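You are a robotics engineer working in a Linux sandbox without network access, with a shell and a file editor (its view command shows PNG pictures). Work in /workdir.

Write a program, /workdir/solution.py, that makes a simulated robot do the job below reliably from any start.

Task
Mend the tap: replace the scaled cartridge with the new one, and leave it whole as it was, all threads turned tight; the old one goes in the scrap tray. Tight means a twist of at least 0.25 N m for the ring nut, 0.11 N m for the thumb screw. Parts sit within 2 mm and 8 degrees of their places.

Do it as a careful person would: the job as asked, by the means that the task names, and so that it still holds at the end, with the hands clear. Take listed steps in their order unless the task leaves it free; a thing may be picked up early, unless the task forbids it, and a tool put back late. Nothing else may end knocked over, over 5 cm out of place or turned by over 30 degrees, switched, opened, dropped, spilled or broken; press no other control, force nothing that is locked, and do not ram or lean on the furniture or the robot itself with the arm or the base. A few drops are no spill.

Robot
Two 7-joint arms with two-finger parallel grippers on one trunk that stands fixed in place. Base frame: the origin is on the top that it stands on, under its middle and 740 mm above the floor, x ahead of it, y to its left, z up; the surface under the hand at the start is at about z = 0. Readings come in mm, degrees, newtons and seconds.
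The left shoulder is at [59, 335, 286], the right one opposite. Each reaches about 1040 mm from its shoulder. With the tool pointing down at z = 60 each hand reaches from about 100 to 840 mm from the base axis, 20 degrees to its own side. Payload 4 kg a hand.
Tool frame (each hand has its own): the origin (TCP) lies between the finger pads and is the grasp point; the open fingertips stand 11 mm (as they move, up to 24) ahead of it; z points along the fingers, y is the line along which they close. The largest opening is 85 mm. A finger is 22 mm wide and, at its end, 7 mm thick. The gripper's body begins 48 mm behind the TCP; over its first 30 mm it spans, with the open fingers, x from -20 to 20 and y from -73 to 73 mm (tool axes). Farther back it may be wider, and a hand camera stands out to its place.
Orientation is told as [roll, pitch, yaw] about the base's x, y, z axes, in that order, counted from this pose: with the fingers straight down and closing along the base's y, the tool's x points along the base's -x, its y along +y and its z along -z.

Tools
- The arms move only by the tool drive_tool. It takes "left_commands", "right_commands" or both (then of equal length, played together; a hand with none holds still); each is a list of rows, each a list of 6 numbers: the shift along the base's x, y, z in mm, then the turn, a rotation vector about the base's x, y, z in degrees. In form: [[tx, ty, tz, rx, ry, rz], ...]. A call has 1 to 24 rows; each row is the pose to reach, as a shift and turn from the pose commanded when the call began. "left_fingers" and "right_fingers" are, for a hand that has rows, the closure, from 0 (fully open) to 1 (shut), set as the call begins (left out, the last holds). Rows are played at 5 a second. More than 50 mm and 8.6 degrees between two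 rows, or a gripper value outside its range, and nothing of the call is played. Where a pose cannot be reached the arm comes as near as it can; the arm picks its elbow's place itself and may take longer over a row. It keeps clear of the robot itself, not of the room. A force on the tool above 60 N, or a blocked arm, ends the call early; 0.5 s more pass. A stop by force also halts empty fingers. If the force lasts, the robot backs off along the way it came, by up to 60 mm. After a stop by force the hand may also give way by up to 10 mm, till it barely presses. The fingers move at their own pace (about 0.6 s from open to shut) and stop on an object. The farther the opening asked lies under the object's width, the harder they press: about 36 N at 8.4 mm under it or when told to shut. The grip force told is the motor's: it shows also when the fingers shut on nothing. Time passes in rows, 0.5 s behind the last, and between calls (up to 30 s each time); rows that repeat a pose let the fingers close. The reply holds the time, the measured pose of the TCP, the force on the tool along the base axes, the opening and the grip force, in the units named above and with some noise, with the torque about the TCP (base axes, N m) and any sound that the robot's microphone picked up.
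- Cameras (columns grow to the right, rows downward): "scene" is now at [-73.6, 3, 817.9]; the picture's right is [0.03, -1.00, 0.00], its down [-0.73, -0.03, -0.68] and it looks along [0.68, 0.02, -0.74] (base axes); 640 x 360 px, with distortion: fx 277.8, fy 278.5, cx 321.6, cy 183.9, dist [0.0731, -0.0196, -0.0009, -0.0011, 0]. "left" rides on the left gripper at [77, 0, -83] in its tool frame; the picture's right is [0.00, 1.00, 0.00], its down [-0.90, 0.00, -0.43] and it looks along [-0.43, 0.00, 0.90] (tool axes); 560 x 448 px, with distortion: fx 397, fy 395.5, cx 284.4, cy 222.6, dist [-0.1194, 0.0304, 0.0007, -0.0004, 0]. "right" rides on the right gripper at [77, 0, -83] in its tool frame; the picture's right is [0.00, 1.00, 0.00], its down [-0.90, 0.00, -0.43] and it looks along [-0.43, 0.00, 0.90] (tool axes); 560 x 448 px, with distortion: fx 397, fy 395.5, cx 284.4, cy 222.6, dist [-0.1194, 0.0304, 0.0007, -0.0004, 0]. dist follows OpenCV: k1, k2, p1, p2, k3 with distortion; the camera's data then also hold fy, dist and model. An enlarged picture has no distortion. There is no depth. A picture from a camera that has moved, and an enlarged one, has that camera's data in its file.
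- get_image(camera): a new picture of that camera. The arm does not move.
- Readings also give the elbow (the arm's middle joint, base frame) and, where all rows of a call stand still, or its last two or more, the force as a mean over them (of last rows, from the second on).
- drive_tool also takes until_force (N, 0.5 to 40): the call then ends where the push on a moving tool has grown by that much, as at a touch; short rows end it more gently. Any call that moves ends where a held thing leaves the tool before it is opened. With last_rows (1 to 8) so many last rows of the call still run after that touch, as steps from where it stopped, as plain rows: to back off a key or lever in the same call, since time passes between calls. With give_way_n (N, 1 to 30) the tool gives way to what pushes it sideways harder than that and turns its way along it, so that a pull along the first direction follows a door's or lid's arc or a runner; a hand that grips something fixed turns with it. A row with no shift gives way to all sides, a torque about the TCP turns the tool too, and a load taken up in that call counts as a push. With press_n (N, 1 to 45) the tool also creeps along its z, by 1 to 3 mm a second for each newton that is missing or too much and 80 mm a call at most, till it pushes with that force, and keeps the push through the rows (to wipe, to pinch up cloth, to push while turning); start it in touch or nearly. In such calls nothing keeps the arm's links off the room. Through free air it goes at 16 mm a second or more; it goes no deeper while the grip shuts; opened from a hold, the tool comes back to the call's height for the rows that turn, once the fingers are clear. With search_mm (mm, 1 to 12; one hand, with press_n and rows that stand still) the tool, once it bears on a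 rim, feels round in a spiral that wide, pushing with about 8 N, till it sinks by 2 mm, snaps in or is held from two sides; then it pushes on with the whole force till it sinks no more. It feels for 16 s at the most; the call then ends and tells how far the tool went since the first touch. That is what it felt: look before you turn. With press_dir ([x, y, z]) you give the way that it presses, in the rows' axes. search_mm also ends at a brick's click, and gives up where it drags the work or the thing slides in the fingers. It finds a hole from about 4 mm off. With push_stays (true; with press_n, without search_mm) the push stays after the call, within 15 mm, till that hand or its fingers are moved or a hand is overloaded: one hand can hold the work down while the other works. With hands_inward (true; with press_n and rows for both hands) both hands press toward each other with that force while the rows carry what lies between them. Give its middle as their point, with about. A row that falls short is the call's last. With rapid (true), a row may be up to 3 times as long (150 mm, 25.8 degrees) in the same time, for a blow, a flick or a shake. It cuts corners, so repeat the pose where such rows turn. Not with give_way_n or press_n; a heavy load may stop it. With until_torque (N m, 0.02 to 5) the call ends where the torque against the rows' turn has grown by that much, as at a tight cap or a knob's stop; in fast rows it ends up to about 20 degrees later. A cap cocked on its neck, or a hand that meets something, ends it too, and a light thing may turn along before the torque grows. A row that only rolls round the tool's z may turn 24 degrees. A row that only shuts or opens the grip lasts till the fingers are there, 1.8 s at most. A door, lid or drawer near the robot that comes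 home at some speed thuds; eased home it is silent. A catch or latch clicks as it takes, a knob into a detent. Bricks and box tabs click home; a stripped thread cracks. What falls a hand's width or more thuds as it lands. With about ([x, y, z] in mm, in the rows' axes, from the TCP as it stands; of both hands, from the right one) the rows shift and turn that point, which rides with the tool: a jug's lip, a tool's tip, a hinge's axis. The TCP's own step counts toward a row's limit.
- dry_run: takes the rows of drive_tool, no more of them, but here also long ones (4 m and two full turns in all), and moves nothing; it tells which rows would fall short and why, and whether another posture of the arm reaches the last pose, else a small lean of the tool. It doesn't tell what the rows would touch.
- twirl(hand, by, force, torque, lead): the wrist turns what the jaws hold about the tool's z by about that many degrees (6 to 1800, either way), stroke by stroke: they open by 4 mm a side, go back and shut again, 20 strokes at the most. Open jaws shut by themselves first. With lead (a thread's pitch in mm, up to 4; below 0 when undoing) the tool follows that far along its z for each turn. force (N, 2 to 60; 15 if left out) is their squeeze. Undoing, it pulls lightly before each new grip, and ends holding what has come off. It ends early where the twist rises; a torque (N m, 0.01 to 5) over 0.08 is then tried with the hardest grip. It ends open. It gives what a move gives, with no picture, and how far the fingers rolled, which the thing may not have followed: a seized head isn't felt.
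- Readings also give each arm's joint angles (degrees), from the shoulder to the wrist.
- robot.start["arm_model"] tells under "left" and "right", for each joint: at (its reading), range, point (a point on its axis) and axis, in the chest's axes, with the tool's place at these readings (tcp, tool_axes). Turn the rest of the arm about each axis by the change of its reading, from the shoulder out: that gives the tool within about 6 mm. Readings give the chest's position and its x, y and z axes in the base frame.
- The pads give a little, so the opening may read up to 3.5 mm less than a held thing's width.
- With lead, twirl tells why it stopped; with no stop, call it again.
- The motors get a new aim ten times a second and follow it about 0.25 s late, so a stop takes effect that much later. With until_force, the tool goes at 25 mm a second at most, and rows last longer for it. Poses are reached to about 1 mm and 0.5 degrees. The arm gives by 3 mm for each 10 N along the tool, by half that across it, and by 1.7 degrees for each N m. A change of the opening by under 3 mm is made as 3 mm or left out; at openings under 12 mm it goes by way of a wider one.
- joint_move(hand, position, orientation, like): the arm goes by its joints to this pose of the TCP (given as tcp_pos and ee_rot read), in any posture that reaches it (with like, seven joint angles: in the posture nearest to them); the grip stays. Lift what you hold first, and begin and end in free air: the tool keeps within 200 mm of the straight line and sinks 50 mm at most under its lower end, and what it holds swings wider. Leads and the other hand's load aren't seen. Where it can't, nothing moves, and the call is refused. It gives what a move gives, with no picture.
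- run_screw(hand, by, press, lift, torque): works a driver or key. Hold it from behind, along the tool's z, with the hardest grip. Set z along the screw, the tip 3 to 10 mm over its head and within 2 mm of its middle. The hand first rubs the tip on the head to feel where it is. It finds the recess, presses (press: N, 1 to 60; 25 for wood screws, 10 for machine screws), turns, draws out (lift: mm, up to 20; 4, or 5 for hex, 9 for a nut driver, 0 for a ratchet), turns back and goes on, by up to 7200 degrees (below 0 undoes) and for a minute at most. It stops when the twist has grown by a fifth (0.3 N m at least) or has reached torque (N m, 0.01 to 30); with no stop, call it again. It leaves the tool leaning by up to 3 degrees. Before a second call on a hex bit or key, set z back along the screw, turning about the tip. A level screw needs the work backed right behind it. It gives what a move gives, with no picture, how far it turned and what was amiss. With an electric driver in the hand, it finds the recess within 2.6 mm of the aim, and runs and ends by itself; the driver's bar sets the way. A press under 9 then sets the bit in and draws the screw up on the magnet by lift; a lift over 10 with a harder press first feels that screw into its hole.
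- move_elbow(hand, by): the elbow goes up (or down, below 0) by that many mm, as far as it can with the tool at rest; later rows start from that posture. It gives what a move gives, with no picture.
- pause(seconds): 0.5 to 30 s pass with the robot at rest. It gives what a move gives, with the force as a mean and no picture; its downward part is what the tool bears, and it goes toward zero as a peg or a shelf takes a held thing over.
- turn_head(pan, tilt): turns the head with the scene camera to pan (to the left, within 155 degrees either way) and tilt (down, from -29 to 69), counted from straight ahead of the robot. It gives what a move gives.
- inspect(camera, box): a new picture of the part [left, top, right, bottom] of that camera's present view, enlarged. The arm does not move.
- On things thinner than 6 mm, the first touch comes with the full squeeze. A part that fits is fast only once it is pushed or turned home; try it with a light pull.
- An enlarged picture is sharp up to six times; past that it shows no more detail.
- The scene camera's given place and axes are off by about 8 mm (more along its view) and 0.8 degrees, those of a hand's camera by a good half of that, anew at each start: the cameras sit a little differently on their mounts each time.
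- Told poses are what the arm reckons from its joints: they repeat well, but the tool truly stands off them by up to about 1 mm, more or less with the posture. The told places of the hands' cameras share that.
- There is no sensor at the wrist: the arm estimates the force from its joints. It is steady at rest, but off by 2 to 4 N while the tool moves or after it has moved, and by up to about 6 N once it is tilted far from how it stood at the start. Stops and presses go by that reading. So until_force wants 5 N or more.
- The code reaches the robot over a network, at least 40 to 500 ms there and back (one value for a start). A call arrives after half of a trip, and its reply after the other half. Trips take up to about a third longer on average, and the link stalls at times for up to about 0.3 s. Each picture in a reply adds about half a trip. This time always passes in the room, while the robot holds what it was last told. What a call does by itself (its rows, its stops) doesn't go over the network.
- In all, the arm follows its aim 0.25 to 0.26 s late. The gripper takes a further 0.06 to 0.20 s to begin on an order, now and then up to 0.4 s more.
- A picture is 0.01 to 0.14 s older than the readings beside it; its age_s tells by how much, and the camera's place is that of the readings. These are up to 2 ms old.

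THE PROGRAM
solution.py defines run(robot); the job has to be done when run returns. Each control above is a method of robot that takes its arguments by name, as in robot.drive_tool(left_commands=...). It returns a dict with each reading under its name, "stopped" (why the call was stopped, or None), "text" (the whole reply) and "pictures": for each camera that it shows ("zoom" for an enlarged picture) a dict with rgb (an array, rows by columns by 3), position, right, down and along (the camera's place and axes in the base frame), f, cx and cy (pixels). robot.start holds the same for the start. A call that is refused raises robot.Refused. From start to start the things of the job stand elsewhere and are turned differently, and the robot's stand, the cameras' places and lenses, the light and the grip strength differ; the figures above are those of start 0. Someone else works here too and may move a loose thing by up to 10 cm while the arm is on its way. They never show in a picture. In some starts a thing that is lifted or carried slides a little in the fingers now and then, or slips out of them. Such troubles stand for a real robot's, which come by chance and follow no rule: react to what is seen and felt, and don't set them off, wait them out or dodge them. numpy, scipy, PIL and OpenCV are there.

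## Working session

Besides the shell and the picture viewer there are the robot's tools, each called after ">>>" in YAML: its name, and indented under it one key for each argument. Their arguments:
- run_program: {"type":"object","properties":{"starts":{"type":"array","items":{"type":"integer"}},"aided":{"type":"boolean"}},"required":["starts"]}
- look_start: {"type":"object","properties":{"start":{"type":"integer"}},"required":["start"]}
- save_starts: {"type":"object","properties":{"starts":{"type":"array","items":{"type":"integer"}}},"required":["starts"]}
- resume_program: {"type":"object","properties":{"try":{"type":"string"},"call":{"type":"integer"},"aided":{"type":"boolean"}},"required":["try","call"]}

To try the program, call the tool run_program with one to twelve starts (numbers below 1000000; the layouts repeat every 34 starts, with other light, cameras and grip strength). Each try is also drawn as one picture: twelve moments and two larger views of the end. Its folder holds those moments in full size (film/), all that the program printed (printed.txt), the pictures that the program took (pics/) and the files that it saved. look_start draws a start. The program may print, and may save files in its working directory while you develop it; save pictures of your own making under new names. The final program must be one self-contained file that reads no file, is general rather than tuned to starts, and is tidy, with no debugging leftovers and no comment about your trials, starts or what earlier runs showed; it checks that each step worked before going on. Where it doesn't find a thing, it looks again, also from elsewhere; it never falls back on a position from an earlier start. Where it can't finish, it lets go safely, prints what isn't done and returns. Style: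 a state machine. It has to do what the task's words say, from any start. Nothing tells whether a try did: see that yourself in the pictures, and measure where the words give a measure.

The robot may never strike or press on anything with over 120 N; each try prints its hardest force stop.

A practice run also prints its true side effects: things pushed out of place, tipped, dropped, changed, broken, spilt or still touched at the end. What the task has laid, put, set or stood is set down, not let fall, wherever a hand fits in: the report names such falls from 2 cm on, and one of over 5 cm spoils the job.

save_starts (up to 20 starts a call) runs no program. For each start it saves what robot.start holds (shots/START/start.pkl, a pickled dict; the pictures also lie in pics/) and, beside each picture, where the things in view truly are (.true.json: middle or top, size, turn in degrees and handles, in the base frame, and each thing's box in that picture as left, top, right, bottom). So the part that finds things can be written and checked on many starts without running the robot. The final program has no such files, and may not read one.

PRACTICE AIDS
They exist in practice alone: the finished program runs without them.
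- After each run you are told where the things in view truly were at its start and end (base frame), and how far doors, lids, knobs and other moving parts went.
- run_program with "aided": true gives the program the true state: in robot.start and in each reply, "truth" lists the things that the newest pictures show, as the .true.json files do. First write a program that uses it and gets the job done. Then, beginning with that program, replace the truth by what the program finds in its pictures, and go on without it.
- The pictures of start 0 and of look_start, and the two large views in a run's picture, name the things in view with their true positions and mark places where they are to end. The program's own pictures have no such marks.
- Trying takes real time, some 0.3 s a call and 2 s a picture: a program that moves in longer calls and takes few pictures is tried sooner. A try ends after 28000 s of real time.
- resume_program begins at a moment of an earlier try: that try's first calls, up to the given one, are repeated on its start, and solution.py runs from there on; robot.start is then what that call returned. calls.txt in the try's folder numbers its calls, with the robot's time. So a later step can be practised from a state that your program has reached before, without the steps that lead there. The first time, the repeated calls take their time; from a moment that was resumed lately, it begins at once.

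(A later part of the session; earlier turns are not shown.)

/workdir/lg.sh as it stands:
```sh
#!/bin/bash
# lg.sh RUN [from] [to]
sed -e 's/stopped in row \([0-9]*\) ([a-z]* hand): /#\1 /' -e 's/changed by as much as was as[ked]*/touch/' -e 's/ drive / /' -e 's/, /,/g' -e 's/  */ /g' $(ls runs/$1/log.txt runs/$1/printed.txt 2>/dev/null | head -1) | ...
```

```bash
cd /workdir && r=$(ls runs | tail -1); ./lg.sh $r | grep -v '^ locate\|^ tray' | cut -c1-150 | head -64
```

```text
== take off the thumb screw c344 t822
 close True 20.1 33.7 [-150.0,-0.2] ([-0.29,0.0,28.6],[-120.0,-0.2,180.0])
 INJECT thumb screw [601.5,-170.1,62.3] y-131.5 t37.8
== recover the thumb screw c354 t843
== fetch the thumb screw c355 t844
 strays [[426.0,-52.0,1.0],[494.0,-368.0,1.0],[470.0,-118.0,1.0],[491.0,50.0,1.0],[489.0,-484.0,1.0],[534.0,29.0,37.0]]
 identify [470.0,-118.0,1.0] None [0.53,0.27,0.53,0.35] true [462.0,-121.0,10.0] y67.0 t90
 identify [534.0,29.0,37.0] None [0.01,0.13,0.0,0.17] true [462.0,-121.0,10.0] y67.0 t90
 identify [426.0,-52.0,1.0] None [0.22,0.26,0.21,0.26] true [462.0,-121.0,10.0] y67.0 t90
 identify [494.0,-368.0,1.0] [497.1,-388.4,10.5] y-40.4 t90.4 [0.56,0.25,0.57,0.26] true [462.0,-121.0,10.0] y67.0 t90
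 identify [504.0,-394.0,1.0] None [0.0,0.0,0.01,0.01] true [462.0,-121.0,10.0] y67.0 t90
 identify [466.0,-123.0,1.0] [456.9,-119.5,10.3] y157.0 t89.7 [0.56,0.3,0.58,0.39] true [462.0,-121.0,10.0] y67.0 t90
 identify [465.0,-123.0,1.0] None [0.5,0.29,0.5,0.34] true [462.0,-121.0,10.0] y67.0 t90
 strays [[434.0,51.0,1.0],[470.0,-118.0,1.0],[492.0,-484.0,1.0],[559.0,-381.0,1.0]]
 identify [470.0,-118.0,1.0] None [0.2,0.29,0.28,0.33] true [462.0,-121.0,10.0] y67.0 t90
 identify [559.0,-381.0,1.0] None [0.22,0.2,0.33,0.26] true [462.0,-121.0,10.0] y67.0 t90
 identify [434.0,51.0,1.0] None [0.21,0.09,0.21,0.17] true [462.0,-121.0,10.0] y67.0 t90
 identify [492.0,-484.0,1.0] None [0.21,0.14,0.28,0.14] true [462.0,-121.0,10.0] y67.0 t90
 identify [744.0,-285.0,1.0] None [0.02,0.02,0.02,0.03] true [462.0,-121.0,10.0] y67.0 t90
 strays [[458.0,154.0,1.0],[469.0,-119.0,1.0],[507.0,-107.0,1.0],[515.0,-40.0,1.0]]
 identify [580.0,-109.0,1.0] None [0.03,0.16,0.02,0.33] true [462.0,-121.0,10.0] y67.0 t90
 identify [515.0,-40.0,1.0] None [0.32,0.1,0.29,0.13] true [462.0,-121.0,10.0] y67.0 t90
 identify [507.0,-107.0,1.0] None [0.23,0.15,0.39,0.24] true [462.0,-121.0,10.0] y67.0 t90
 identify [469.0,-119.0,1.0] None [0.54,0.23,0.55,0.33] true [462.0,-121.0,10.0] y67.0 t90
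 identify [458.0,154.0,1.0] None [0.16,0.16,0.2,0.19] true [462.0,-121.0,10.0] y67.0 t90
 strays [[300.0,-402.0,1.0],[374.0,-376.0,1.0],[471.0,-119.0,1.0]]
 identify [471.0,-119.0,1.0] None [0.46,0.3,0.46,0.37] true [462.0,-121.0,10.0] y67.0 t90
 identify [374.0,-376.0,1.0] [367.2,-391.2,10.3] y-40.8 t90.1 [0.58,0.18,0.58,0.18] true [462.0,-121.0,10.0] y67.0 t90
 identify [374.0,-397.0,1.0] None [0.01,0.0,0.01,0.0] true [462.0,-121.0,10.0] y67.0 t90
 identify [300.0,-402.0,1.0] None [0.23,0.13,0.27,0.15] true [462.0,-121.0,10.0] y67.0 t90
 identify [466.0,-123.0,1.0] None [0.52,0.36,0.51,0.42] true [462.0,-121.0,10.0] y67.0 t90
 strays [[489.0,-491.0,1.0]]
 identify [489.0,-491.0,1.0] None [0.33,0.18,0.49,0.21] true [462.0,-121.0,10.0] y67.0 t90
 identify [482.0,-437.0,1.0] None [0.21,0.22,0.28,0.26] true [462.0,-121.0,10.0] y67.0 t90
 strays [[897.0,-48.0,1.0],[896.0,1.0,5.0],[955.0,-296.0,1.0]]
 identify [897.0,-48.0,1.0] None [0.19,0.16,0.26,0.23] true [462.0,-121.0,10.0] y67.0 t90
 identify [955.0,-296.0,1.0] None [0.35,0.2,0.39,0.19] true [462.0,-121.0,10.0] y67.0 t90
 identify [896.0,1.0,5.0] None [0.21,0.14,0.2,0.18] true [462.0,-121.0,10.0] y67.0 t90
 identify [1038.0,-313.0,1.0] None [0.21,0.35,0.34,0.34] true [462.0,-121.0,10.0] y67.0 t90
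 [959] p[618.0,20.3,235.4] r[-0.2,0.0,17.0] F[-0.6,-1.4,1.6] w84.8 OUT OF REACH
 [960] p[615.0,20.3,246.6] r[-0.1,0.0,17.5] F[0.7,-0.3,0.1] w84.8 OUT OF REACH
 UNTANGLE [27.0,50.0,-27.0,25.0,21.0,107.0,159.0]
 strays [[670.0,-73.0,1.0],[707.0,146.0,1.0],[730.0,224.0,1.0],[765.0,234.0,1.0],[922.0,11.0,5.0]]
 identify [707.0,146.0,1.0] None [0.17,0.13,0.15,0.21] true [462.0,-121.0,10.0] y67.0 t90
 identify [730.0,224.0,1.0] None [0.39,0.23,0.39,0.22] true [462.0,-121.0,10.0] y67.0 t90
 identify [765.0,234.0,1.0] None [0.19,0.15,0.2,0.16] true [462.0,-121.0,10.0] y67.0 t90
 identify [670.0,-73.0,1.0] None [0.31,0.1,0.59,0.18] true [462.0,-121.0,10.0] y67.0 t90
 identify [636.0,107.0,1.0] None [0.36,0.13,0.37,0.16] true [462.0,-121.0,10.0] y67.0 t90
 strays [[245.0,100.0,1.0],[460.0,155.0,1.0],[548.0,38.0,37.0],[651.0,41.0,37.0]]
 identify [460.0,155.0,1.0] None [0.28,0.11,0.28,0.2] true [462.0,-121.0,10.0] y67.0 t90
 identify [548.0,38.0,37.0] None [0.2,0.13,0.27,0.17] true [462.0,-121.0,10.0] y67.0 t90
 identify [651.0,41.0,37.0] None [0.0,0.07,0.0,0.11] true [462.0,-121.0,10.0] y67.0 t90
 identify [245.0,100.0,1.0] None [0.22,0.24,0.19,0.25] true [462.0,-121.0,10.0] y67.0 t90
 identify [528.0,201.0,1.0] [537.3,187.8,10.1] y-78.2 t86.8 [0.64,0.29] true [462.0,-121.0,10.0] y67.0 t90
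 identify [536.0,196.0,1.0] None [0.35,0.25,0.51,0.36] true [462.0,-121.0,10.0] y67.0 t90
 strays [[259.0,-382.0,1.0]]
 identify [259.0,-382.0,1.0] None [0.21,0.2,0.32,0.18] true [462.0,-121.0,10.0] y67.0 t90
 strays [[482.0,-498.0,1.0]]
 identify [482.0,-498.0,1.0] None [0.0,0.0,0.0,0.06] true [462.0,-121.0,10.0] y67.0 t90
 identify [358.0,-446.0,1.0] None [0.52,0.33,0.51,0.33] true [462.0,-121.0,10.0] y67.0 t90
 strays [[1086.0,-409.0,1.0]]
 identify [1086.0,-409.0,1.0] None [0.23,0.06,0.26,0.15] true [462.0,-121.0,10.0] y67.0 t90
 identify [814.0,-498.0,1.0] None [0.47,0.15,0.46,0.18] true [462.0,-121.0,10.0] y67.0 t90
 strays [[460.0,153.0,1.0],[705.0,149.0,1.0],[757.0,232.0,1.0],[1006.0,324.0,1.0]]
```

```bash
cd /workdir && wc -l src/*.py && cat src/a_geometry.py src/b_vision.py src/c_things.py
```

```text
  111 src/a_geometry.py
  276 src/b_vision.py
  223 src/c_things.py
  234 src/d_arm.py
  148 src/e_bench.py
  291 src/f_hand.py
  342 src/g_job.py
 1625 total
"""Mend the mixer tap: take it apart, scrap the scaled cartridge, fit the new one and put it together.

One arm does the work. The scene camera finds the tap, the hand's camera is calibrated on it, and
every part is measured by fitting a model of its edges to the pictures. Units: mm, degrees, newtons.
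"""
from collections import Counter
from dataclasses import dataclass

import cv2
import numpy as np
from scipy.optimize import least_squares
from scipy.spatial.transform import Rotation

UP = np.array([0., 0., 1.])
DOWN = np.diag([-1., 1., -1.])


class Stuck(Exception):
    """The job cannot go on."""


class Dropped(Exception):
    """The part has left the fingers."""


# ---------------------------------------------------------------- geometry

def turn(axes, angles):
    return Rotation.from_euler(axes, angles, degrees=True).as_matrix()


def wrap(angle, period=360.):
    return (angle + period / 2) % period - period / 2


def heading(vector):
    return np.degrees(np.arctan2(vector[1], vector[0]))


def unit(angle):
    return np.array([np.cos(np.radians(angle)), np.sin(np.radians(angle)), 0.])


def at(point, z):
    return np.array([point[0], point[1], z], float)


def apart(a, b):
    """Level distance between points."""
    return np.linalg.norm((np.asarray(a) - b)[..., :2], axis=-1)


def level_grid(centre, half, step):
    span = np.arange(-half, half + step / 2, step)
    return centre + np.stack(np.meshgrid(span, span, [0.], indexing='ij'), -1)[:, :, 0]


class Pose:
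    """A frame; calling it takes points from the frame into its parent."""

    def __init__(self, origin, axes=np.eye(3)):
        self.origin, self.axes = np.array(origin, float), axes

    def __call__(self, points):
        return np.asarray(points, float) @ self.axes.T + self.origin

    def __matmul__(self, other):
        return Pose(self(other.origin), self.axes @ other.axes)

    def local(self, points):
        return (points - self.origin) @ self.axes

    def inverse(self):
        return Pose(self.local(np.zeros(3)), self.axes.T)

    def shifted(self, shift):
        return Pose(self.origin + shift, self.axes)

    def spun(self, angle):
        return Pose(self.origin, self.axes @ turn('z', angle))

    def nudged(self, step, frame=np.eye(3), about=np.zeros(3)):
        """Shifted by step[:3] and turned by step[3:] in the frame's axes, about a point of its own."""
        spin = Rotation.from_rotvec(frame @ step[3:], degrees=True).as_matrix()
        pivot = self(about)
        return Pose(pivot + spin @ (self.origin - pivot) + frame @ step[:3], spin @ self.axes)

    @property
    def z(self):
        return self.origin[2]

    @property
    def yaw(self):
        return heading(self.axes[:, 0])

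    @property
    def tilt(self):
        return np.degrees(np.arccos(np.clip(self.axes[2, 2], -1, 1)))


def tool(position, yaw, lean=0.):
    """A tool pose with a level closing line; a lean above 0 lifts the camera's side."""
    return Pose(position, turn('yz', [lean, yaw]) @ DOWN)


def attitude(pose):
    """The yaw and lean of a tool pose."""
    yaw = heading(pose.axes[:, 1]) - 90
    return yaw, np.degrees(np.arctan2(-pose.axes[:, 2] @ unit(yaw), -pose.axes[2, 2]))


# ---------------------------------------------------------------- pictures

BENCH_CHROMA = (-.17, .15)


def sample(image, pixels):
    count = pixels.size // 2
    rows = np.resize(pixels.astype(np.float32), (count // 512 + 1, 512, 2))
    return cv2.remap(image, rows, None, cv2.INTER_LINEAR).reshape(-1, 3)[:count].reshape(*pixels.shape[:-1], 3)


def chroma(rgb):
    """Log ratios of red to green and of green to blue."""
    level = np.log(rgb.astype(np.float32) + 8)
    return level[..., 0] - level[..., 1], level[..., 1] - level[..., 2]


def is_bench(rgb):
    red, yellow = chroma(rgb)
    return (red < -.075) & (red > -.4) & (yellow > .03) & (yellow < .32)


def is_wood(rgb):
    red, yellow = chroma(rgb)
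    return (red > .1) & (red < .5) & (yellow > .27) & (yellow < .8)


def is_blue(rgb):
    red, yellow = chroma(rgb)
    return (red < -.12) & (yellow < -.1)


def is_red(rgb):
    red, yellow = chroma(rgb)
    return (red > .5) & (yellow < .35)


def is_gold(rgb):
    red, yellow = chroma(rgb)
    return (red > -.1) & (yellow > .45)


def is_brown(rgb):
    red, yellow = chroma(rgb)
    return (red > -.06) & (red < .4) & (yellow > .1)


def is_chrome(rgb):
    """Chrome is grey, or green where it mirrors the bench."""
    red, yellow = chroma(rgb)
    return (np.abs(red + .05) < .27) & (np.abs(yellow - .07) < .25)


def densest(mask, grid, width):
    """The grid's point with the most of the mask in a square of that width round it, and the share there."""
    size = int(width / apart(grid[0, 0], grid[0, 1])) | 1
    share = cv2.blur(cv2.blur(mask.astype(np.float32), (size, size)), (size // 3 | 1, size // 3 | 1))
    return grid[np.unravel_index(share.argmax(), share.shape)], share.max()


class View:
    """A picture with its camera; mount corrects the camera's place in the hand's axes, gains its colour cast."""

    def __init__(self, picture, hand=Pose(np.zeros(3)), mount=np.zeros(6), gains=np.ones(3)):
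        self.picture, self.hand, self.gains = picture, hand, gains
        self.rgb = np.ascontiguousarray(picture['rgb'])
        self.size = np.array(self.rgb.shape[1::-1])
        self.focal = np.array([picture['f'], picture.get('fy', picture['f'])])
        self.middle = np.array([picture['cx'], picture['cy']])
        self.dist = np.array(picture.get('dist', np.zeros(5)), float)
        self.slopes = {}
        self.remount(mount)

    def remount(self, mount):
        told = np.array([self.picture[name] for name in ('right', 'down', 'along')], float)
        self.position = np.array(self.picture['position']) + self.hand.axes @ mount[:3]
        self.axes = told @ Rotation.from_rotvec(self.hand.axes @ mount[3:], degrees=True).as_matrix().T

    def project(self, points):
        local = (points - self.position) @ self.axes.T
        depth = np.maximum(local[..., 2], 1.)
        x, y = local[..., 0] / depth, local[..., 1] / depth
        k1, k2, p1, p2, _ = self.dist
        r = np.minimum(x * x + y * y, 2.5)
        bend = 1 + k1 * r + k2 * r * r
        bent = [x * bend + 2 * p1 * x * y + p2 * (r + 2 * x * x), y * bend + p1 * (r + 2 * y * y) + 2 * p2 * x * y]
        return np.stack(bent, -1) * self.focal + self.middle

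    def inside(self, pixels):
        return np.all((pixels > 3) & (pixels < self.size - 4), -1)

    def scale(self, point):
        """Pixels for each mm at a point."""
        return self.focal[0] / max(30., (point - self.position) @ self.axes[2])

    def colours(self, points):
        """The colours at the points; black outside the picture."""
        return sample(self.rgb, self.project(points)) * self.gains

    def balance(self, points):
        """Set the gains by points that lie mostly on the bare bench."""
        pixels = self.project(points)
        red, yellow = np.median(chroma(sample(self.rgb, pixels)[self.inside(pixels)]), 1)
        self.gains = np.exp(np.clip([BENCH_CHROMA[0] - red, 0, yellow - BENCH_CHROMA[1]], -.2, .2))

    def box(self, centre, half):
        """The part of the picture that shows so many mm round a point."""
        reach = np.minimum(half * self.scale(centre) * self.size / self.size[1], self.size / 2)
        middle = np.clip(self.project(centre), reach, self.size - reach)
        return [int(round(v)) for v in (*(middle - reach), *(middle + reach))]

    def contrast(self, pixels, normals, blur):
        """The change of colour at the pixels, along the normals and across them."""
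        blur = max(.75, round(blur * 4) / 4)
        if blur not in self.slopes:
            smooth = cv2.GaussianBlur(np.sqrt(self.rgb.astype(np.float32) * 255), (0, 0), blur)
            self.slopes[blur] = [cv2.Sobel(smooth, -1, *way, scale=blur / 3.2) for way in ((1, 0), (0, 1))]
        gx, gy = (sample(slope, pixels) for slope in self.slopes[blur])
        nx, ny = normals[..., :1], normals[..., 1:]
        return np.linalg.norm(gx * nx + gy * ny, axis=-1), np.linalg.norm(gy * nx - gx * ny, axis=-1)

    def hidden(self, points, screens):
        """Which points lie behind one of the screens (functions that tell if points are in a solid)."""
        way = self.position - points
        way = way / np.linalg.norm(way, axis=-1, keepdims=True)
        rays = points[..., None, :] + way[..., None, :] * np.geomspace(1, 260, 56)[:, None]
        return np.any([screen(rays).any(-1) for screen in screens], 0) | ~self.inside(self.project(points))


# ---------------------------------------------------------------- edge models

def circle(radius, z, x=0., y=0., gap=2.):
    """Edge points with their tangents."""
    angle = np.linspace(0, 2 * np.pi, max(12, int(2 * np.pi * radius / gap)), endpoint=False)
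    cos, sin, zero = np.cos(angle), np.sin(angle), np.zeros_like(angle)
    return np.stack([x + radius * cos, y + radius * sin, z + zero, -sin, cos, zero], 1)


def line(a, b, gap=2.5):
    a, way = np.array(a, float), np.subtract(b, a)
    count = max(2, int(round(np.linalg.norm(way) / gap)))
    points = a + way * (np.arange(count)[:, None] + .5) / count
    return np.hstack([points, np.tile(way / np.linalg.norm(way), (count, 1))])


def rectangle(x, y, z, gap, corner=0.):
    return np.vstack([line((corner - x, side * y, z), (x - corner, side * y, z), gap) for side in (-1, 1)] +
                     [line((side * x, corner - y, z), (side * x, y - corner, z), gap) for side in (-1, 1)])


def bar(x0, z0, x1, z1, y, gap=3.):
    """The top of a bar that reaches out along x."""
    return np.vstack([line((x0, side * y, z0), (x1, side * y, z1), gap) for side in (-1, 1)] +
                     [line((x1, -y, z1), (x1, y, z1), gap)])


class Shape:
    """Edges of a thing, with the cones (z0, z1, r0, r1) and boxes (x0, x1, y0, y1, z0, z1) that fill it.

    flanks are cylinders (z0, z1, r) whose outline counts as an edge too.
    """

    def __init__(self, edges, cones=(), boxes=(), flanks=()):
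        self.edges, self.cones, self.boxes, self.flanks = np.vstack(edges), cones, boxes, flanks
        self.bounds = np.stack([self.edges[:, :3].min(0), self.edges[:, :3].max(0)], 1).ravel()

    def fills(self, points):
        radius, z = np.hypot(points[..., 0], points[..., 1]), points[..., 2]
        full = np.zeros(z.shape, bool)
        for z0, z1, r0, r1 in self.cones:
            full |= (z > z0 + .3) & (z < z1 - .3) & (radius < r0 + (r1 - r0) * (z - z0) / (z1 - z0) - .6)
        for box in self.boxes:
            full |= np.all((points > np.add(box[::2], .3)) & (points < np.subtract(box[1::2], .3)), -1)
        return full

    def screen(self, pose):
        return lambda points: self.fills(pose.local(points))

    def trace(self, view, pose, screens):
        """The edge points in sight, their pixels and the edges' normals there."""
        eye, edges = pose.local(view.position), [self.edges]
        for z0, z1, radius in self.flanks:
            if apart(eye, 0) > 1.5 * radius:
                side = np.degrees(np.arccos(radius / apart(eye, 0)))
                rims = [radius * unit(heading(eye) + sign * side) for sign in (-1, 1)]
                edges += [line(at(rim, z0), at(rim, z1)) for rim in rims]
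        edges = np.vstack(edges)
        edges = edges[~view.hidden(pose(edges[:, :3]), [self.screen(pose), *screens])]
        pixels = view.project(pose(edges[:, :3]))
        along = view.project(pose(edges[:, :3] + edges[:, 3:])) - pixels
        return edges[:, :3], pixels, along[:, ::-1] * [1, -1] / (np.linalg.norm(along, axis=1, keepdims=True) + 1e-9)


def search(view, shape, poses, half, step, screens=(), weight=None):
    """The pose, shifted level within half, that puts the shape's edges best on the picture's; and its merit.

    weight(pose, shifts) tells how likely each shift is on other grounds.
    """
    shifts = level_grid(np.zeros(3), half, step).reshape(-1, 1, 3)
    best, merit = poses[0], -1.
    for pose in poses:
        points, _, normals = shape.trace(view, pose, screens)
        if len(points) > len(shape.edges) / 5:
            blur = .4 * step * view.scale(pose.origin)
            along, across = view.contrast(view.project(pose(points) + shifts), normals, blur)
            merits = np.mean((along - across) / (along + across + 10), 1) * (weight(pose, shifts) if weight else 1)
            if merits.max() > merit:
                best, merit = pose.shifted(shifts[merits.argmax(), 0]), merits.max()
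    return best, merit


def pair_up(view, shape, pose, reach, screens=()):
    """For each edge point in sight: the picture's edge within reach of it, and how clear that is."""
    points, pixels, normals = shape.trace(view, pose, screens)
    if not len(points):
        return points, pixels, normals, np.zeros(0)
    scale = view.scale(pose(points.mean(0)))
    span = np.linspace(-1, 1, 25)
    offsets = span * max(2., reach * scale)
    along, across = view.contrast(pixels[:, None] + normals[:, None] * offsets[:, None], normals[:, None], .2 * scale)
    clear = np.clip(along - 1.5 * across, 0, None) ** 2
    clear = clear / (clear + 12 ** 2)
    clear[:, 1:-1] *= (along[:, 1:-1] >= along[:, :-2]) & (along[:, 1:-1] > along[:, 2:])
    rows = np.arange(len(points))
    peak = 1 + np.argmax((clear * (1 - span ** 2 / 2))[:, 1:-1], 1)
    before, top, after = (along[rows, peak + k] for k in (-1, 0, 1))
    between = np.clip((before - after) / (2 * (before - 2 * top + after) - 1e-6), -.5, .5)
    shift = offsets[peak] + between * (offsets[1] - offsets[0])
    return points, pixels + normals * shift[:, None], normals, clear[rows, peak]


def misses(view, pose, pairs, soft):
    """Residuals of the paired edges; those far over soft (mm) count for little."""
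    points, pixels, normals, clear = pairs
    if not len(points):
        return clear
    miss = np.sum((view.project(pose(points)) - pixels) * normals, 1) / view.scale(pose(points.mean(0)))
    return np.sign(miss) * np.sqrt(clear * np.log1p((miss / soft) ** 2))


def refine(view, shape, start, slack, screens=(), frame=np.eye(3), about=np.zeros(3), reaches=(2., 1., .6)):
    """The pose fitted to the picture, and the share of its edges that are seen.

    slack tells how far it is likely to lie off the start: three shifts and three turns in the frame's axes.
    """
    spread = np.diag(slack)[:, np.nonzero(slack)[0]]
    change, pose = np.zeros(spread.shape[1]), start
    for reach in reaches:
        pairs = pair_up(view, shape, pose, reach, screens)
        change = least_squares(
            lambda x: np.r_[misses(view, start.nudged(spread @ x, frame, about), pairs, reach / 3), x],
            change, max_nfev=12).x
        pose = start.nudged(spread @ change, frame, about)
    clear = pair_up(view, shape, pose, .6, screens)[3]
    return pose, clear.sum() / max(len(clear), len(shape.edges) / 3)


def adjust(sights, pose, riders=()):
    """The hand camera's mount and a thing's level pose that agree with all sights: (view, paired edges).

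    riders are sights of what is fixed to the hand.
    """
    def placed(x):
        return pose.nudged(np.array([x[6], x[7], 0, 0, 0, x[8]]))

    def residuals(x, soft):
        for view, _ in sights:
            view.remount(x[:6])
        return np.hstack([*(misses(view, placed(x), pairs, soft) for view, pairs in sights),
                          *(misses(view, view.hand, pairs, soft) for view, pairs in riders),
                          x[:6] / [2, 2, 2, .2, .2, .2]])

    change = np.zeros(9)
    for soft in (5., 1., .4):
        change = least_squares(residuals, change, args=(soft,), max_nfev=20).x
    return change[:6], placed(change)
# ---------------------------------------------------------------- the things

SCREW_TOP, HUB_TOP, BLOCK_TOP, TRAY_FLOOR, TRAY_RIM, TIPPED = 181., 168., 36., 4., 30., 13.2
SEEN, SURE = .42, .6  # shares of a part's edges that a picture has to show

# The tap's frame lies on the bench under its axis, with x along the spout.
BODY = dict(cones=[(BLOCK_TOP, 146, 27, 27), (146, 165, 9, 9)], boxes=[(0, 114, -14, 14, 68, 95)])
MARKS = [rectangle(55, 85, BLOCK_TOP, 5, 8), circle(6.9, SCREW_TOP, gap=1.1),
         *[circle(3.3, 37.5, x, y, 1.5) for x in (-42, 42) for y in (-72, 72)],
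         *[circle(2.7, BLOCK_TOP, 12, y, 1.2) for y in (-58, 58)]]
TAP_MARKS = Shape(MARKS, BODY['cones'] + [(146, 167, 20, 20), (167, SCREW_TOP, 10, 10)],
                  BODY['boxes'] + [(0, 87, -11, 11, 155, 176)])
TAP = Shape([*MARKS, bar(30, 85, 111.5, 93.6, 12.2), bar(22, 166, 84.4, 173.2, 8.4)], TAP_MARKS.cones,
            [(0, 112, -13, 13, 68, 84), (0, 85, -9, 9, 155, 165)])
OPEN_TAP = Shape(MARKS, BODY['cones'], BODY['boxes'] + [(-55, 55, -85, 85, 0, BLOCK_TOP)])
# The pads of the open fingers, in the tool's frame.
PADS = Shape([line((x0, side * y0, z0), (x1, side * y1, z1), 1.4) for side in (-1, 1) for x0, y0, z0, x1, y1, z1 in (
    (11, 44.43, 7, 11, 44.43, -25), (11, 49.59, 7, 11, 49.59, -25), (11, 44, 7.78, 11, 49.5, 7.78),
    (-11, 42.95, 6, -11, 42.95, -15), (5, 42.95, 11.28, -5, 42.95, 11.28))])
TRAY = Shape([rectangle(65, 50, TRAY_RIM, 4, 14), rectangle(62, 47, TRAY_RIM, 4, 14)])
STEM = Shape([rectangle(4.9, 4.9, 70.9, 1, .5), circle(2.45, 70.9, gap=.9)])
CARTRIDGE = Shape([circle(15.05, 4.85), circle(14.45, 39.6), circle(10.6, 39.4), circle(9.4, 53.2), STEM.edges],
                  [(5, 39.5, 15, 15), (39.5, 53.2, 10.5, 10.5)], [(-5, 5, -5, 5, 52, 71)],
                  [(6, 38, 15), (41, 52, 10.55)])


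@dataclass(frozen=True)
class Part:
    """A part of the tap; its frame lies at the middle of its foot."""
    name: str
    shape: Shape
    colour: object  # tells the part's pixels
    width: float  # where it is gripped
    grip_from: float  # the fingers bear from this height up
    height: float
    seat: float  # height of its foot on the tap
    entry: float  # how far over its seat it is clear of the tap
    loose: float  # how far over its seat it rests before it is pushed or screwed down
    feeler: float  # the opening with which the fingertips meet its top
    waist: tuple  # the point where it is gripped when it has fallen over
    girth: float  # its width there
    rests: tuple = (0, 90, 180)  # the turns about its y axis in which it can lie on the bench
    period: float = 15.  # turn after which it fits again
    marked: bool = False  # whether pictures show how it is turned
    snug: bool = False  # whether it is a push fit
    proof: float = SEEN  # the share of its edges that a picture has to show

    @property
    def middle(self):
        return UP * self.height / 2

    @property
    def span(self):
        """How far round its middle a picture of it has to reach."""
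        return np.clip(1.8 * np.abs(self.shape.bounds[:4]).max(), 45, 62)

    @property
    def skin(self):
        """Points that show the part's colour."""
        _, top, _, radius = self.shape.cones[0]
        return circle(radius - 2.5, top, gap=6)[:, :3]

    def pitch(self, pose):
        """Which of its rests the pose is."""
        return min(self.rests, key=lambda pitch: abs(pitch - pose.tilt))

    def lie(self, pitch):
        """Its pose on the ground in that rest, with its middle over the origin."""
        axes = turn('y', -pitch)
        return Pose(at(-axes @ self.middle, -(self.shape.edges[:, :3] @ axes[2]).min() if pitch else 0), axes)

    def grasp(self, yaw, lean):
        """The tool's pose on the upright part, in the part's frame."""
        hand, slant = tool(np.zeros(3), yaw, lean), np.radians(abs(lean))
        contact = self.grip_from + 6 * np.cos(slant) + 11 * np.sin(slant)
        return hand.shifted(contact * UP - hand(pad_point(self.width)))

    def clasp(self, yaw, angle, pitches):
        """The tool's pose on its waist, coming from that angle off its axis; clear of the ground in these rests."""
        hand = tool(np.zeros(3), yaw, -angle if yaw else angle)
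        hand = hand.shifted(self.waist - hand(pad_point(self.girth)))
        for lie in map(self.lie, pitches):
            corners = lie(hand([[x, 0, fingertip(self.girth)] for x in (-11, 11)]))
            hand = hand.shifted(lie.axes[2] * max(0, 1.5 - corners[:, 2].min()))
        return hand


SCREW = Part('thumb screw', Shape(
    [circle(9.9, 4.2, gap=1.2), circle(9.9, 16, gap=1.2), circle(6.9, 17, gap=1.2), circle(1.8, -7, gap=1.2)],
    [(4, 16.8, 10, 10), (-7, 4, 2.3, 2.3)], flanks=[(5, 15, 9.9), (-6, 3, 2)]),
    is_chrome, width=20, grip_from=5, height=17, seat=164, entry=16, loose=2.7, feeler=0,
    waist=(0, 0, 9), girth=20, rests=(90, 180), proof=.55)
HANDLE = Part('handle', Shape(
    [circle(19, 1.1), circle(18.95, 17.6), circle(18.05, 19), circle(2.9, 19, gap=1.2), rectangle(5.4, 5.4, 0, 1.4, .5),
     bar(22, 15, 84.8, 23, 9), bar(22, 8.6, 85.5, 16.6, 9)],
    [(.5, 18.8, 19, 19), (18, 31, 10, 10)], [(x, x + 8, -9, 9, 6.4 + x / 7.85, 12.4 + x / 7.85) for x in range(20, 80, 8)],
    [(2, 16, 19)]),
    is_chrome, width=38, grip_from=3, height=19, seat=149, entry=21, loose=0, feeler=27,
    waist=(48, 0, 15), girth=18, rests=(0, 176), period=360, marked=True)
DOME = Part('dome cover', Shape(
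    [circle(25.45, .5), circle(23.6, 0), circle(25.45, 23), circle(14, 30.2, gap=1.5), circle(11.2, 30.2, gap=1.5)],
    [(0, 23, 25.5, 25.5), (23, 30, 25.5, 14)], flanks=[(1, 22, 25.4)]),
    is_chrome, width=51, grip_from=4, height=30, seat=116, entry=52, loose=4, feeler=25,
    waist=(0, 0, 12), girth=51, snug=True)
NUT = Part('ring nut', Shape(
    [circle(22, -.2), circle(19.9, -.2), circle(21.7, 18.7), circle(11.9, 18.7, gap=1.2)],
    [(0, 18.7, 22, 22)], flanks=[(1, 17, 22)]),
    is_gold, width=44, grip_from=3.5, height=19, seat=119, entry=50, loose=4.4, feeler=28, waist=(0, 0, 9.5), girth=44)
OLD, NEW = (Part(name, CARTRIDGE, colour, width=21, grip_from=41, height=71, seat=93, entry=43, loose=27.5, feeler=0,
                 waist=(0, 0, 26), girth=30, rests=(0, 90), period=180, marked=True, snug=True)
            for name, colour in (('scaled cartridge', is_brown), ('new cartridge', is_blue)))


@dataclass(frozen=True)
class Thread:
    """Something that the fingers screw down."""
    part: Part
    grip_height: float  # of the TCP
    turns: float
    pitch: float
    tight: float  # N m

    @property
    def name(self):
        return self.part.name


SCREW_THREAD = Thread(SCREW, grip_height=193.5, turns=4, pitch=.7, tight=.15)
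NUT_THREAD = Thread(NUT, grip_height=143.5, turns=3, pitch=1.45, tight=.35)


def tumbled(pitch):
    """The rest that is a quarter turn nearer to upright."""
    return 90 if pitch > 90 else 0


def locate(view, part, poses, half, screens):
    """The likeliest of the poses, shifted level within half; and its merit."""
    def tinted(pose, shifts):
        return np.sqrt(part.colour(view.colours(pose(part.skin) + shifts)).mean(1))

    tile = min(half, 24)
    tiled = [pose.shifted(shift) for pose in poses for shift in level_grid(np.zeros(3), half - tile, 2 * tile).reshape(-1, 3)]
    tiled = [pose for pose in tiled if view.inside(view.project(pose(part.middle)))] or poses
    return search(view, part.shape, tiled, tile, max(1., tile / 12), screens, tinted)


def stance(view, part, pose, slopes, screens):
    """The pose, or one tipped by one of the slopes: a part may lean on something, a cartridge on its rim."""
    def lowest(pose):
        return min(pose.z, pose(part.shape.edges[:, :3])[:, 2].min())

    tipped = [pose.nudged(np.r_[0, 0, 0, slope * unit(way)], about=part.middle) for slope in slopes for way in range(0, 360, 15)]
    tipped = [other.shifted(max(0, lowest(pose) - lowest(other)) * UP) for other in tipped]
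    return search(view, part.shape, [pose, *tipped], 7, .7, screens)[0]


def swivel(view, part, pose, yaws, screens):
    """The pose, turned about the vertical by the best of the yaws."""
    turned = [pose.nudged(np.r_[np.zeros(5), yaw], about=part.middle) for yaw in yaws]
    return search(view, part.shape, turned, 2, .5, screens)[0]


def settle(view, part, pose, screens):
    """The pose fitted to the picture, and the share of its edges that are seen; 0 if the colour is wrong."""
    give = float(pose.tilt > 5)
    pose, share = refine(view, part.shape, pose, [2, 2, give / 2, give, give, 3 * max(give, part.marked)], screens,
                         about=part.middle)
    return pose, share * (part.colour(view.colours(pose(part.skin))).mean() > .2)


def recognise(view, part, spot, half, screens):
    """The part's pose within half of a spot on the ground, however it lies there; and the share of its edges seen."""
    fits = []
    for pitch in part.rests:
        yaws = range(0, 360, 10) if pitch == 90 else range(0, 360, 60) if part is HANDLE else [0]
        pose, _ = locate(view, part, [Pose(spot, turn('z', yaw)) @ part.lie(pitch) for yaw in yaws], half, screens)
        if pitch == 90 or part is HANDLE:
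            pose = swivel(view, part, pose, range(-8, 9, 2) if pitch == 90 else range(0, 360, 2), screens)
        elif part.shape is CARTRIDGE:
            pose = stance(view, part, pose, [TIPPED], screens)
            pose, _ = search(view, STEM, [pose.spun(yaw) for yaw in range(0, 90, 3)], 2, .5, screens)
        fits.append(settle(view, part, pose, screens))
    pose, share = max(fits, key=lambda fit: fit[1])
    if share < SURE:
        for other, _ in fits:
            tipped = [stance(view, part, other.nudged(np.r_[np.zeros(5), yaw], about=part.middle), (8, 16, 24), screens)
                      for yaw in ((-6, -3, 0, 3, 6) if part is HANDLE else (0,))]
            leaning, leaning_share = max((settle(view, part, one, screens) for one in tipped), key=lambda fit: fit[1])
            if leaning_share > share + .1:
                pose, share = leaning, leaning_share - .05
    if part is NEW and not part.pitch(pose) and pin_marks(view, pose, screens) < 0:
        pose = pose.spun(90)
    return pose, share


def pin_marks(view, pose, screens):
    """How much paler the cartridge's shoulder is on its x axis, where the pins are marked, than on its y axis."""
    patch = level_grid(np.array([12.8, 0, 39.6]), .6, .6).reshape(-1, 3) * [1, 2, 1]
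    pallor = []
    for yaw in (0, 90):
        points = np.vstack([pose.spun(yaw + back)(patch) for back in (0, 180)])
        seen = ~view.hidden(points, [CARTRIDGE.screen(pose), *screens])
        red, yellow = chroma(view.colours(points))
        pallor.append(np.mean((red + yellow)[seen]) if seen.sum() > 4 else np.nan)
    return pallor[0] - pallor[1]


def fit_held(view, part, expected, width, screens):
    """The pose of a part between the fingers, where it can slide and pivot; and the share of its edges seen."""
    frame, pivot = view.hand.axes, expected.local(view.hand(pad_point(width)))
    slack = [1.5, .3, 1.5, .3, 3, 2 * part.marked]

    def around(pose, shifts, tilts):
        return [pose.nudged(np.array([0, 0, z, 0, tilt, 0]), frame, pivot) for z in shifts for tilt in tilts]

    pose, share = refine(view, part.shape, expected, slack, screens, frame, pivot, (.8, .6))
    slid, _ = search(view, part.shape, around(expected, range(-9, 16, 3), range(-20, 21, 5)), 10, 1.25, screens)
    if part is HANDLE:
        slid, _ = search(view, part.shape, [slid.spun(yaw) for yaw in range(-20, 21, 2)], 1.25, 1.25, screens)
    slid, _ = search(view, part.shape, around(slid, range(-3, 4), range(-6, 7, 2)), 2.4, .4, screens)
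    slid, slid_share = refine(view, part.shape, slid, slack, screens, frame, pivot, (1., .8, .6))
    return (slid, slid_share) if slid_share > share + .04 else (pose, share)
```

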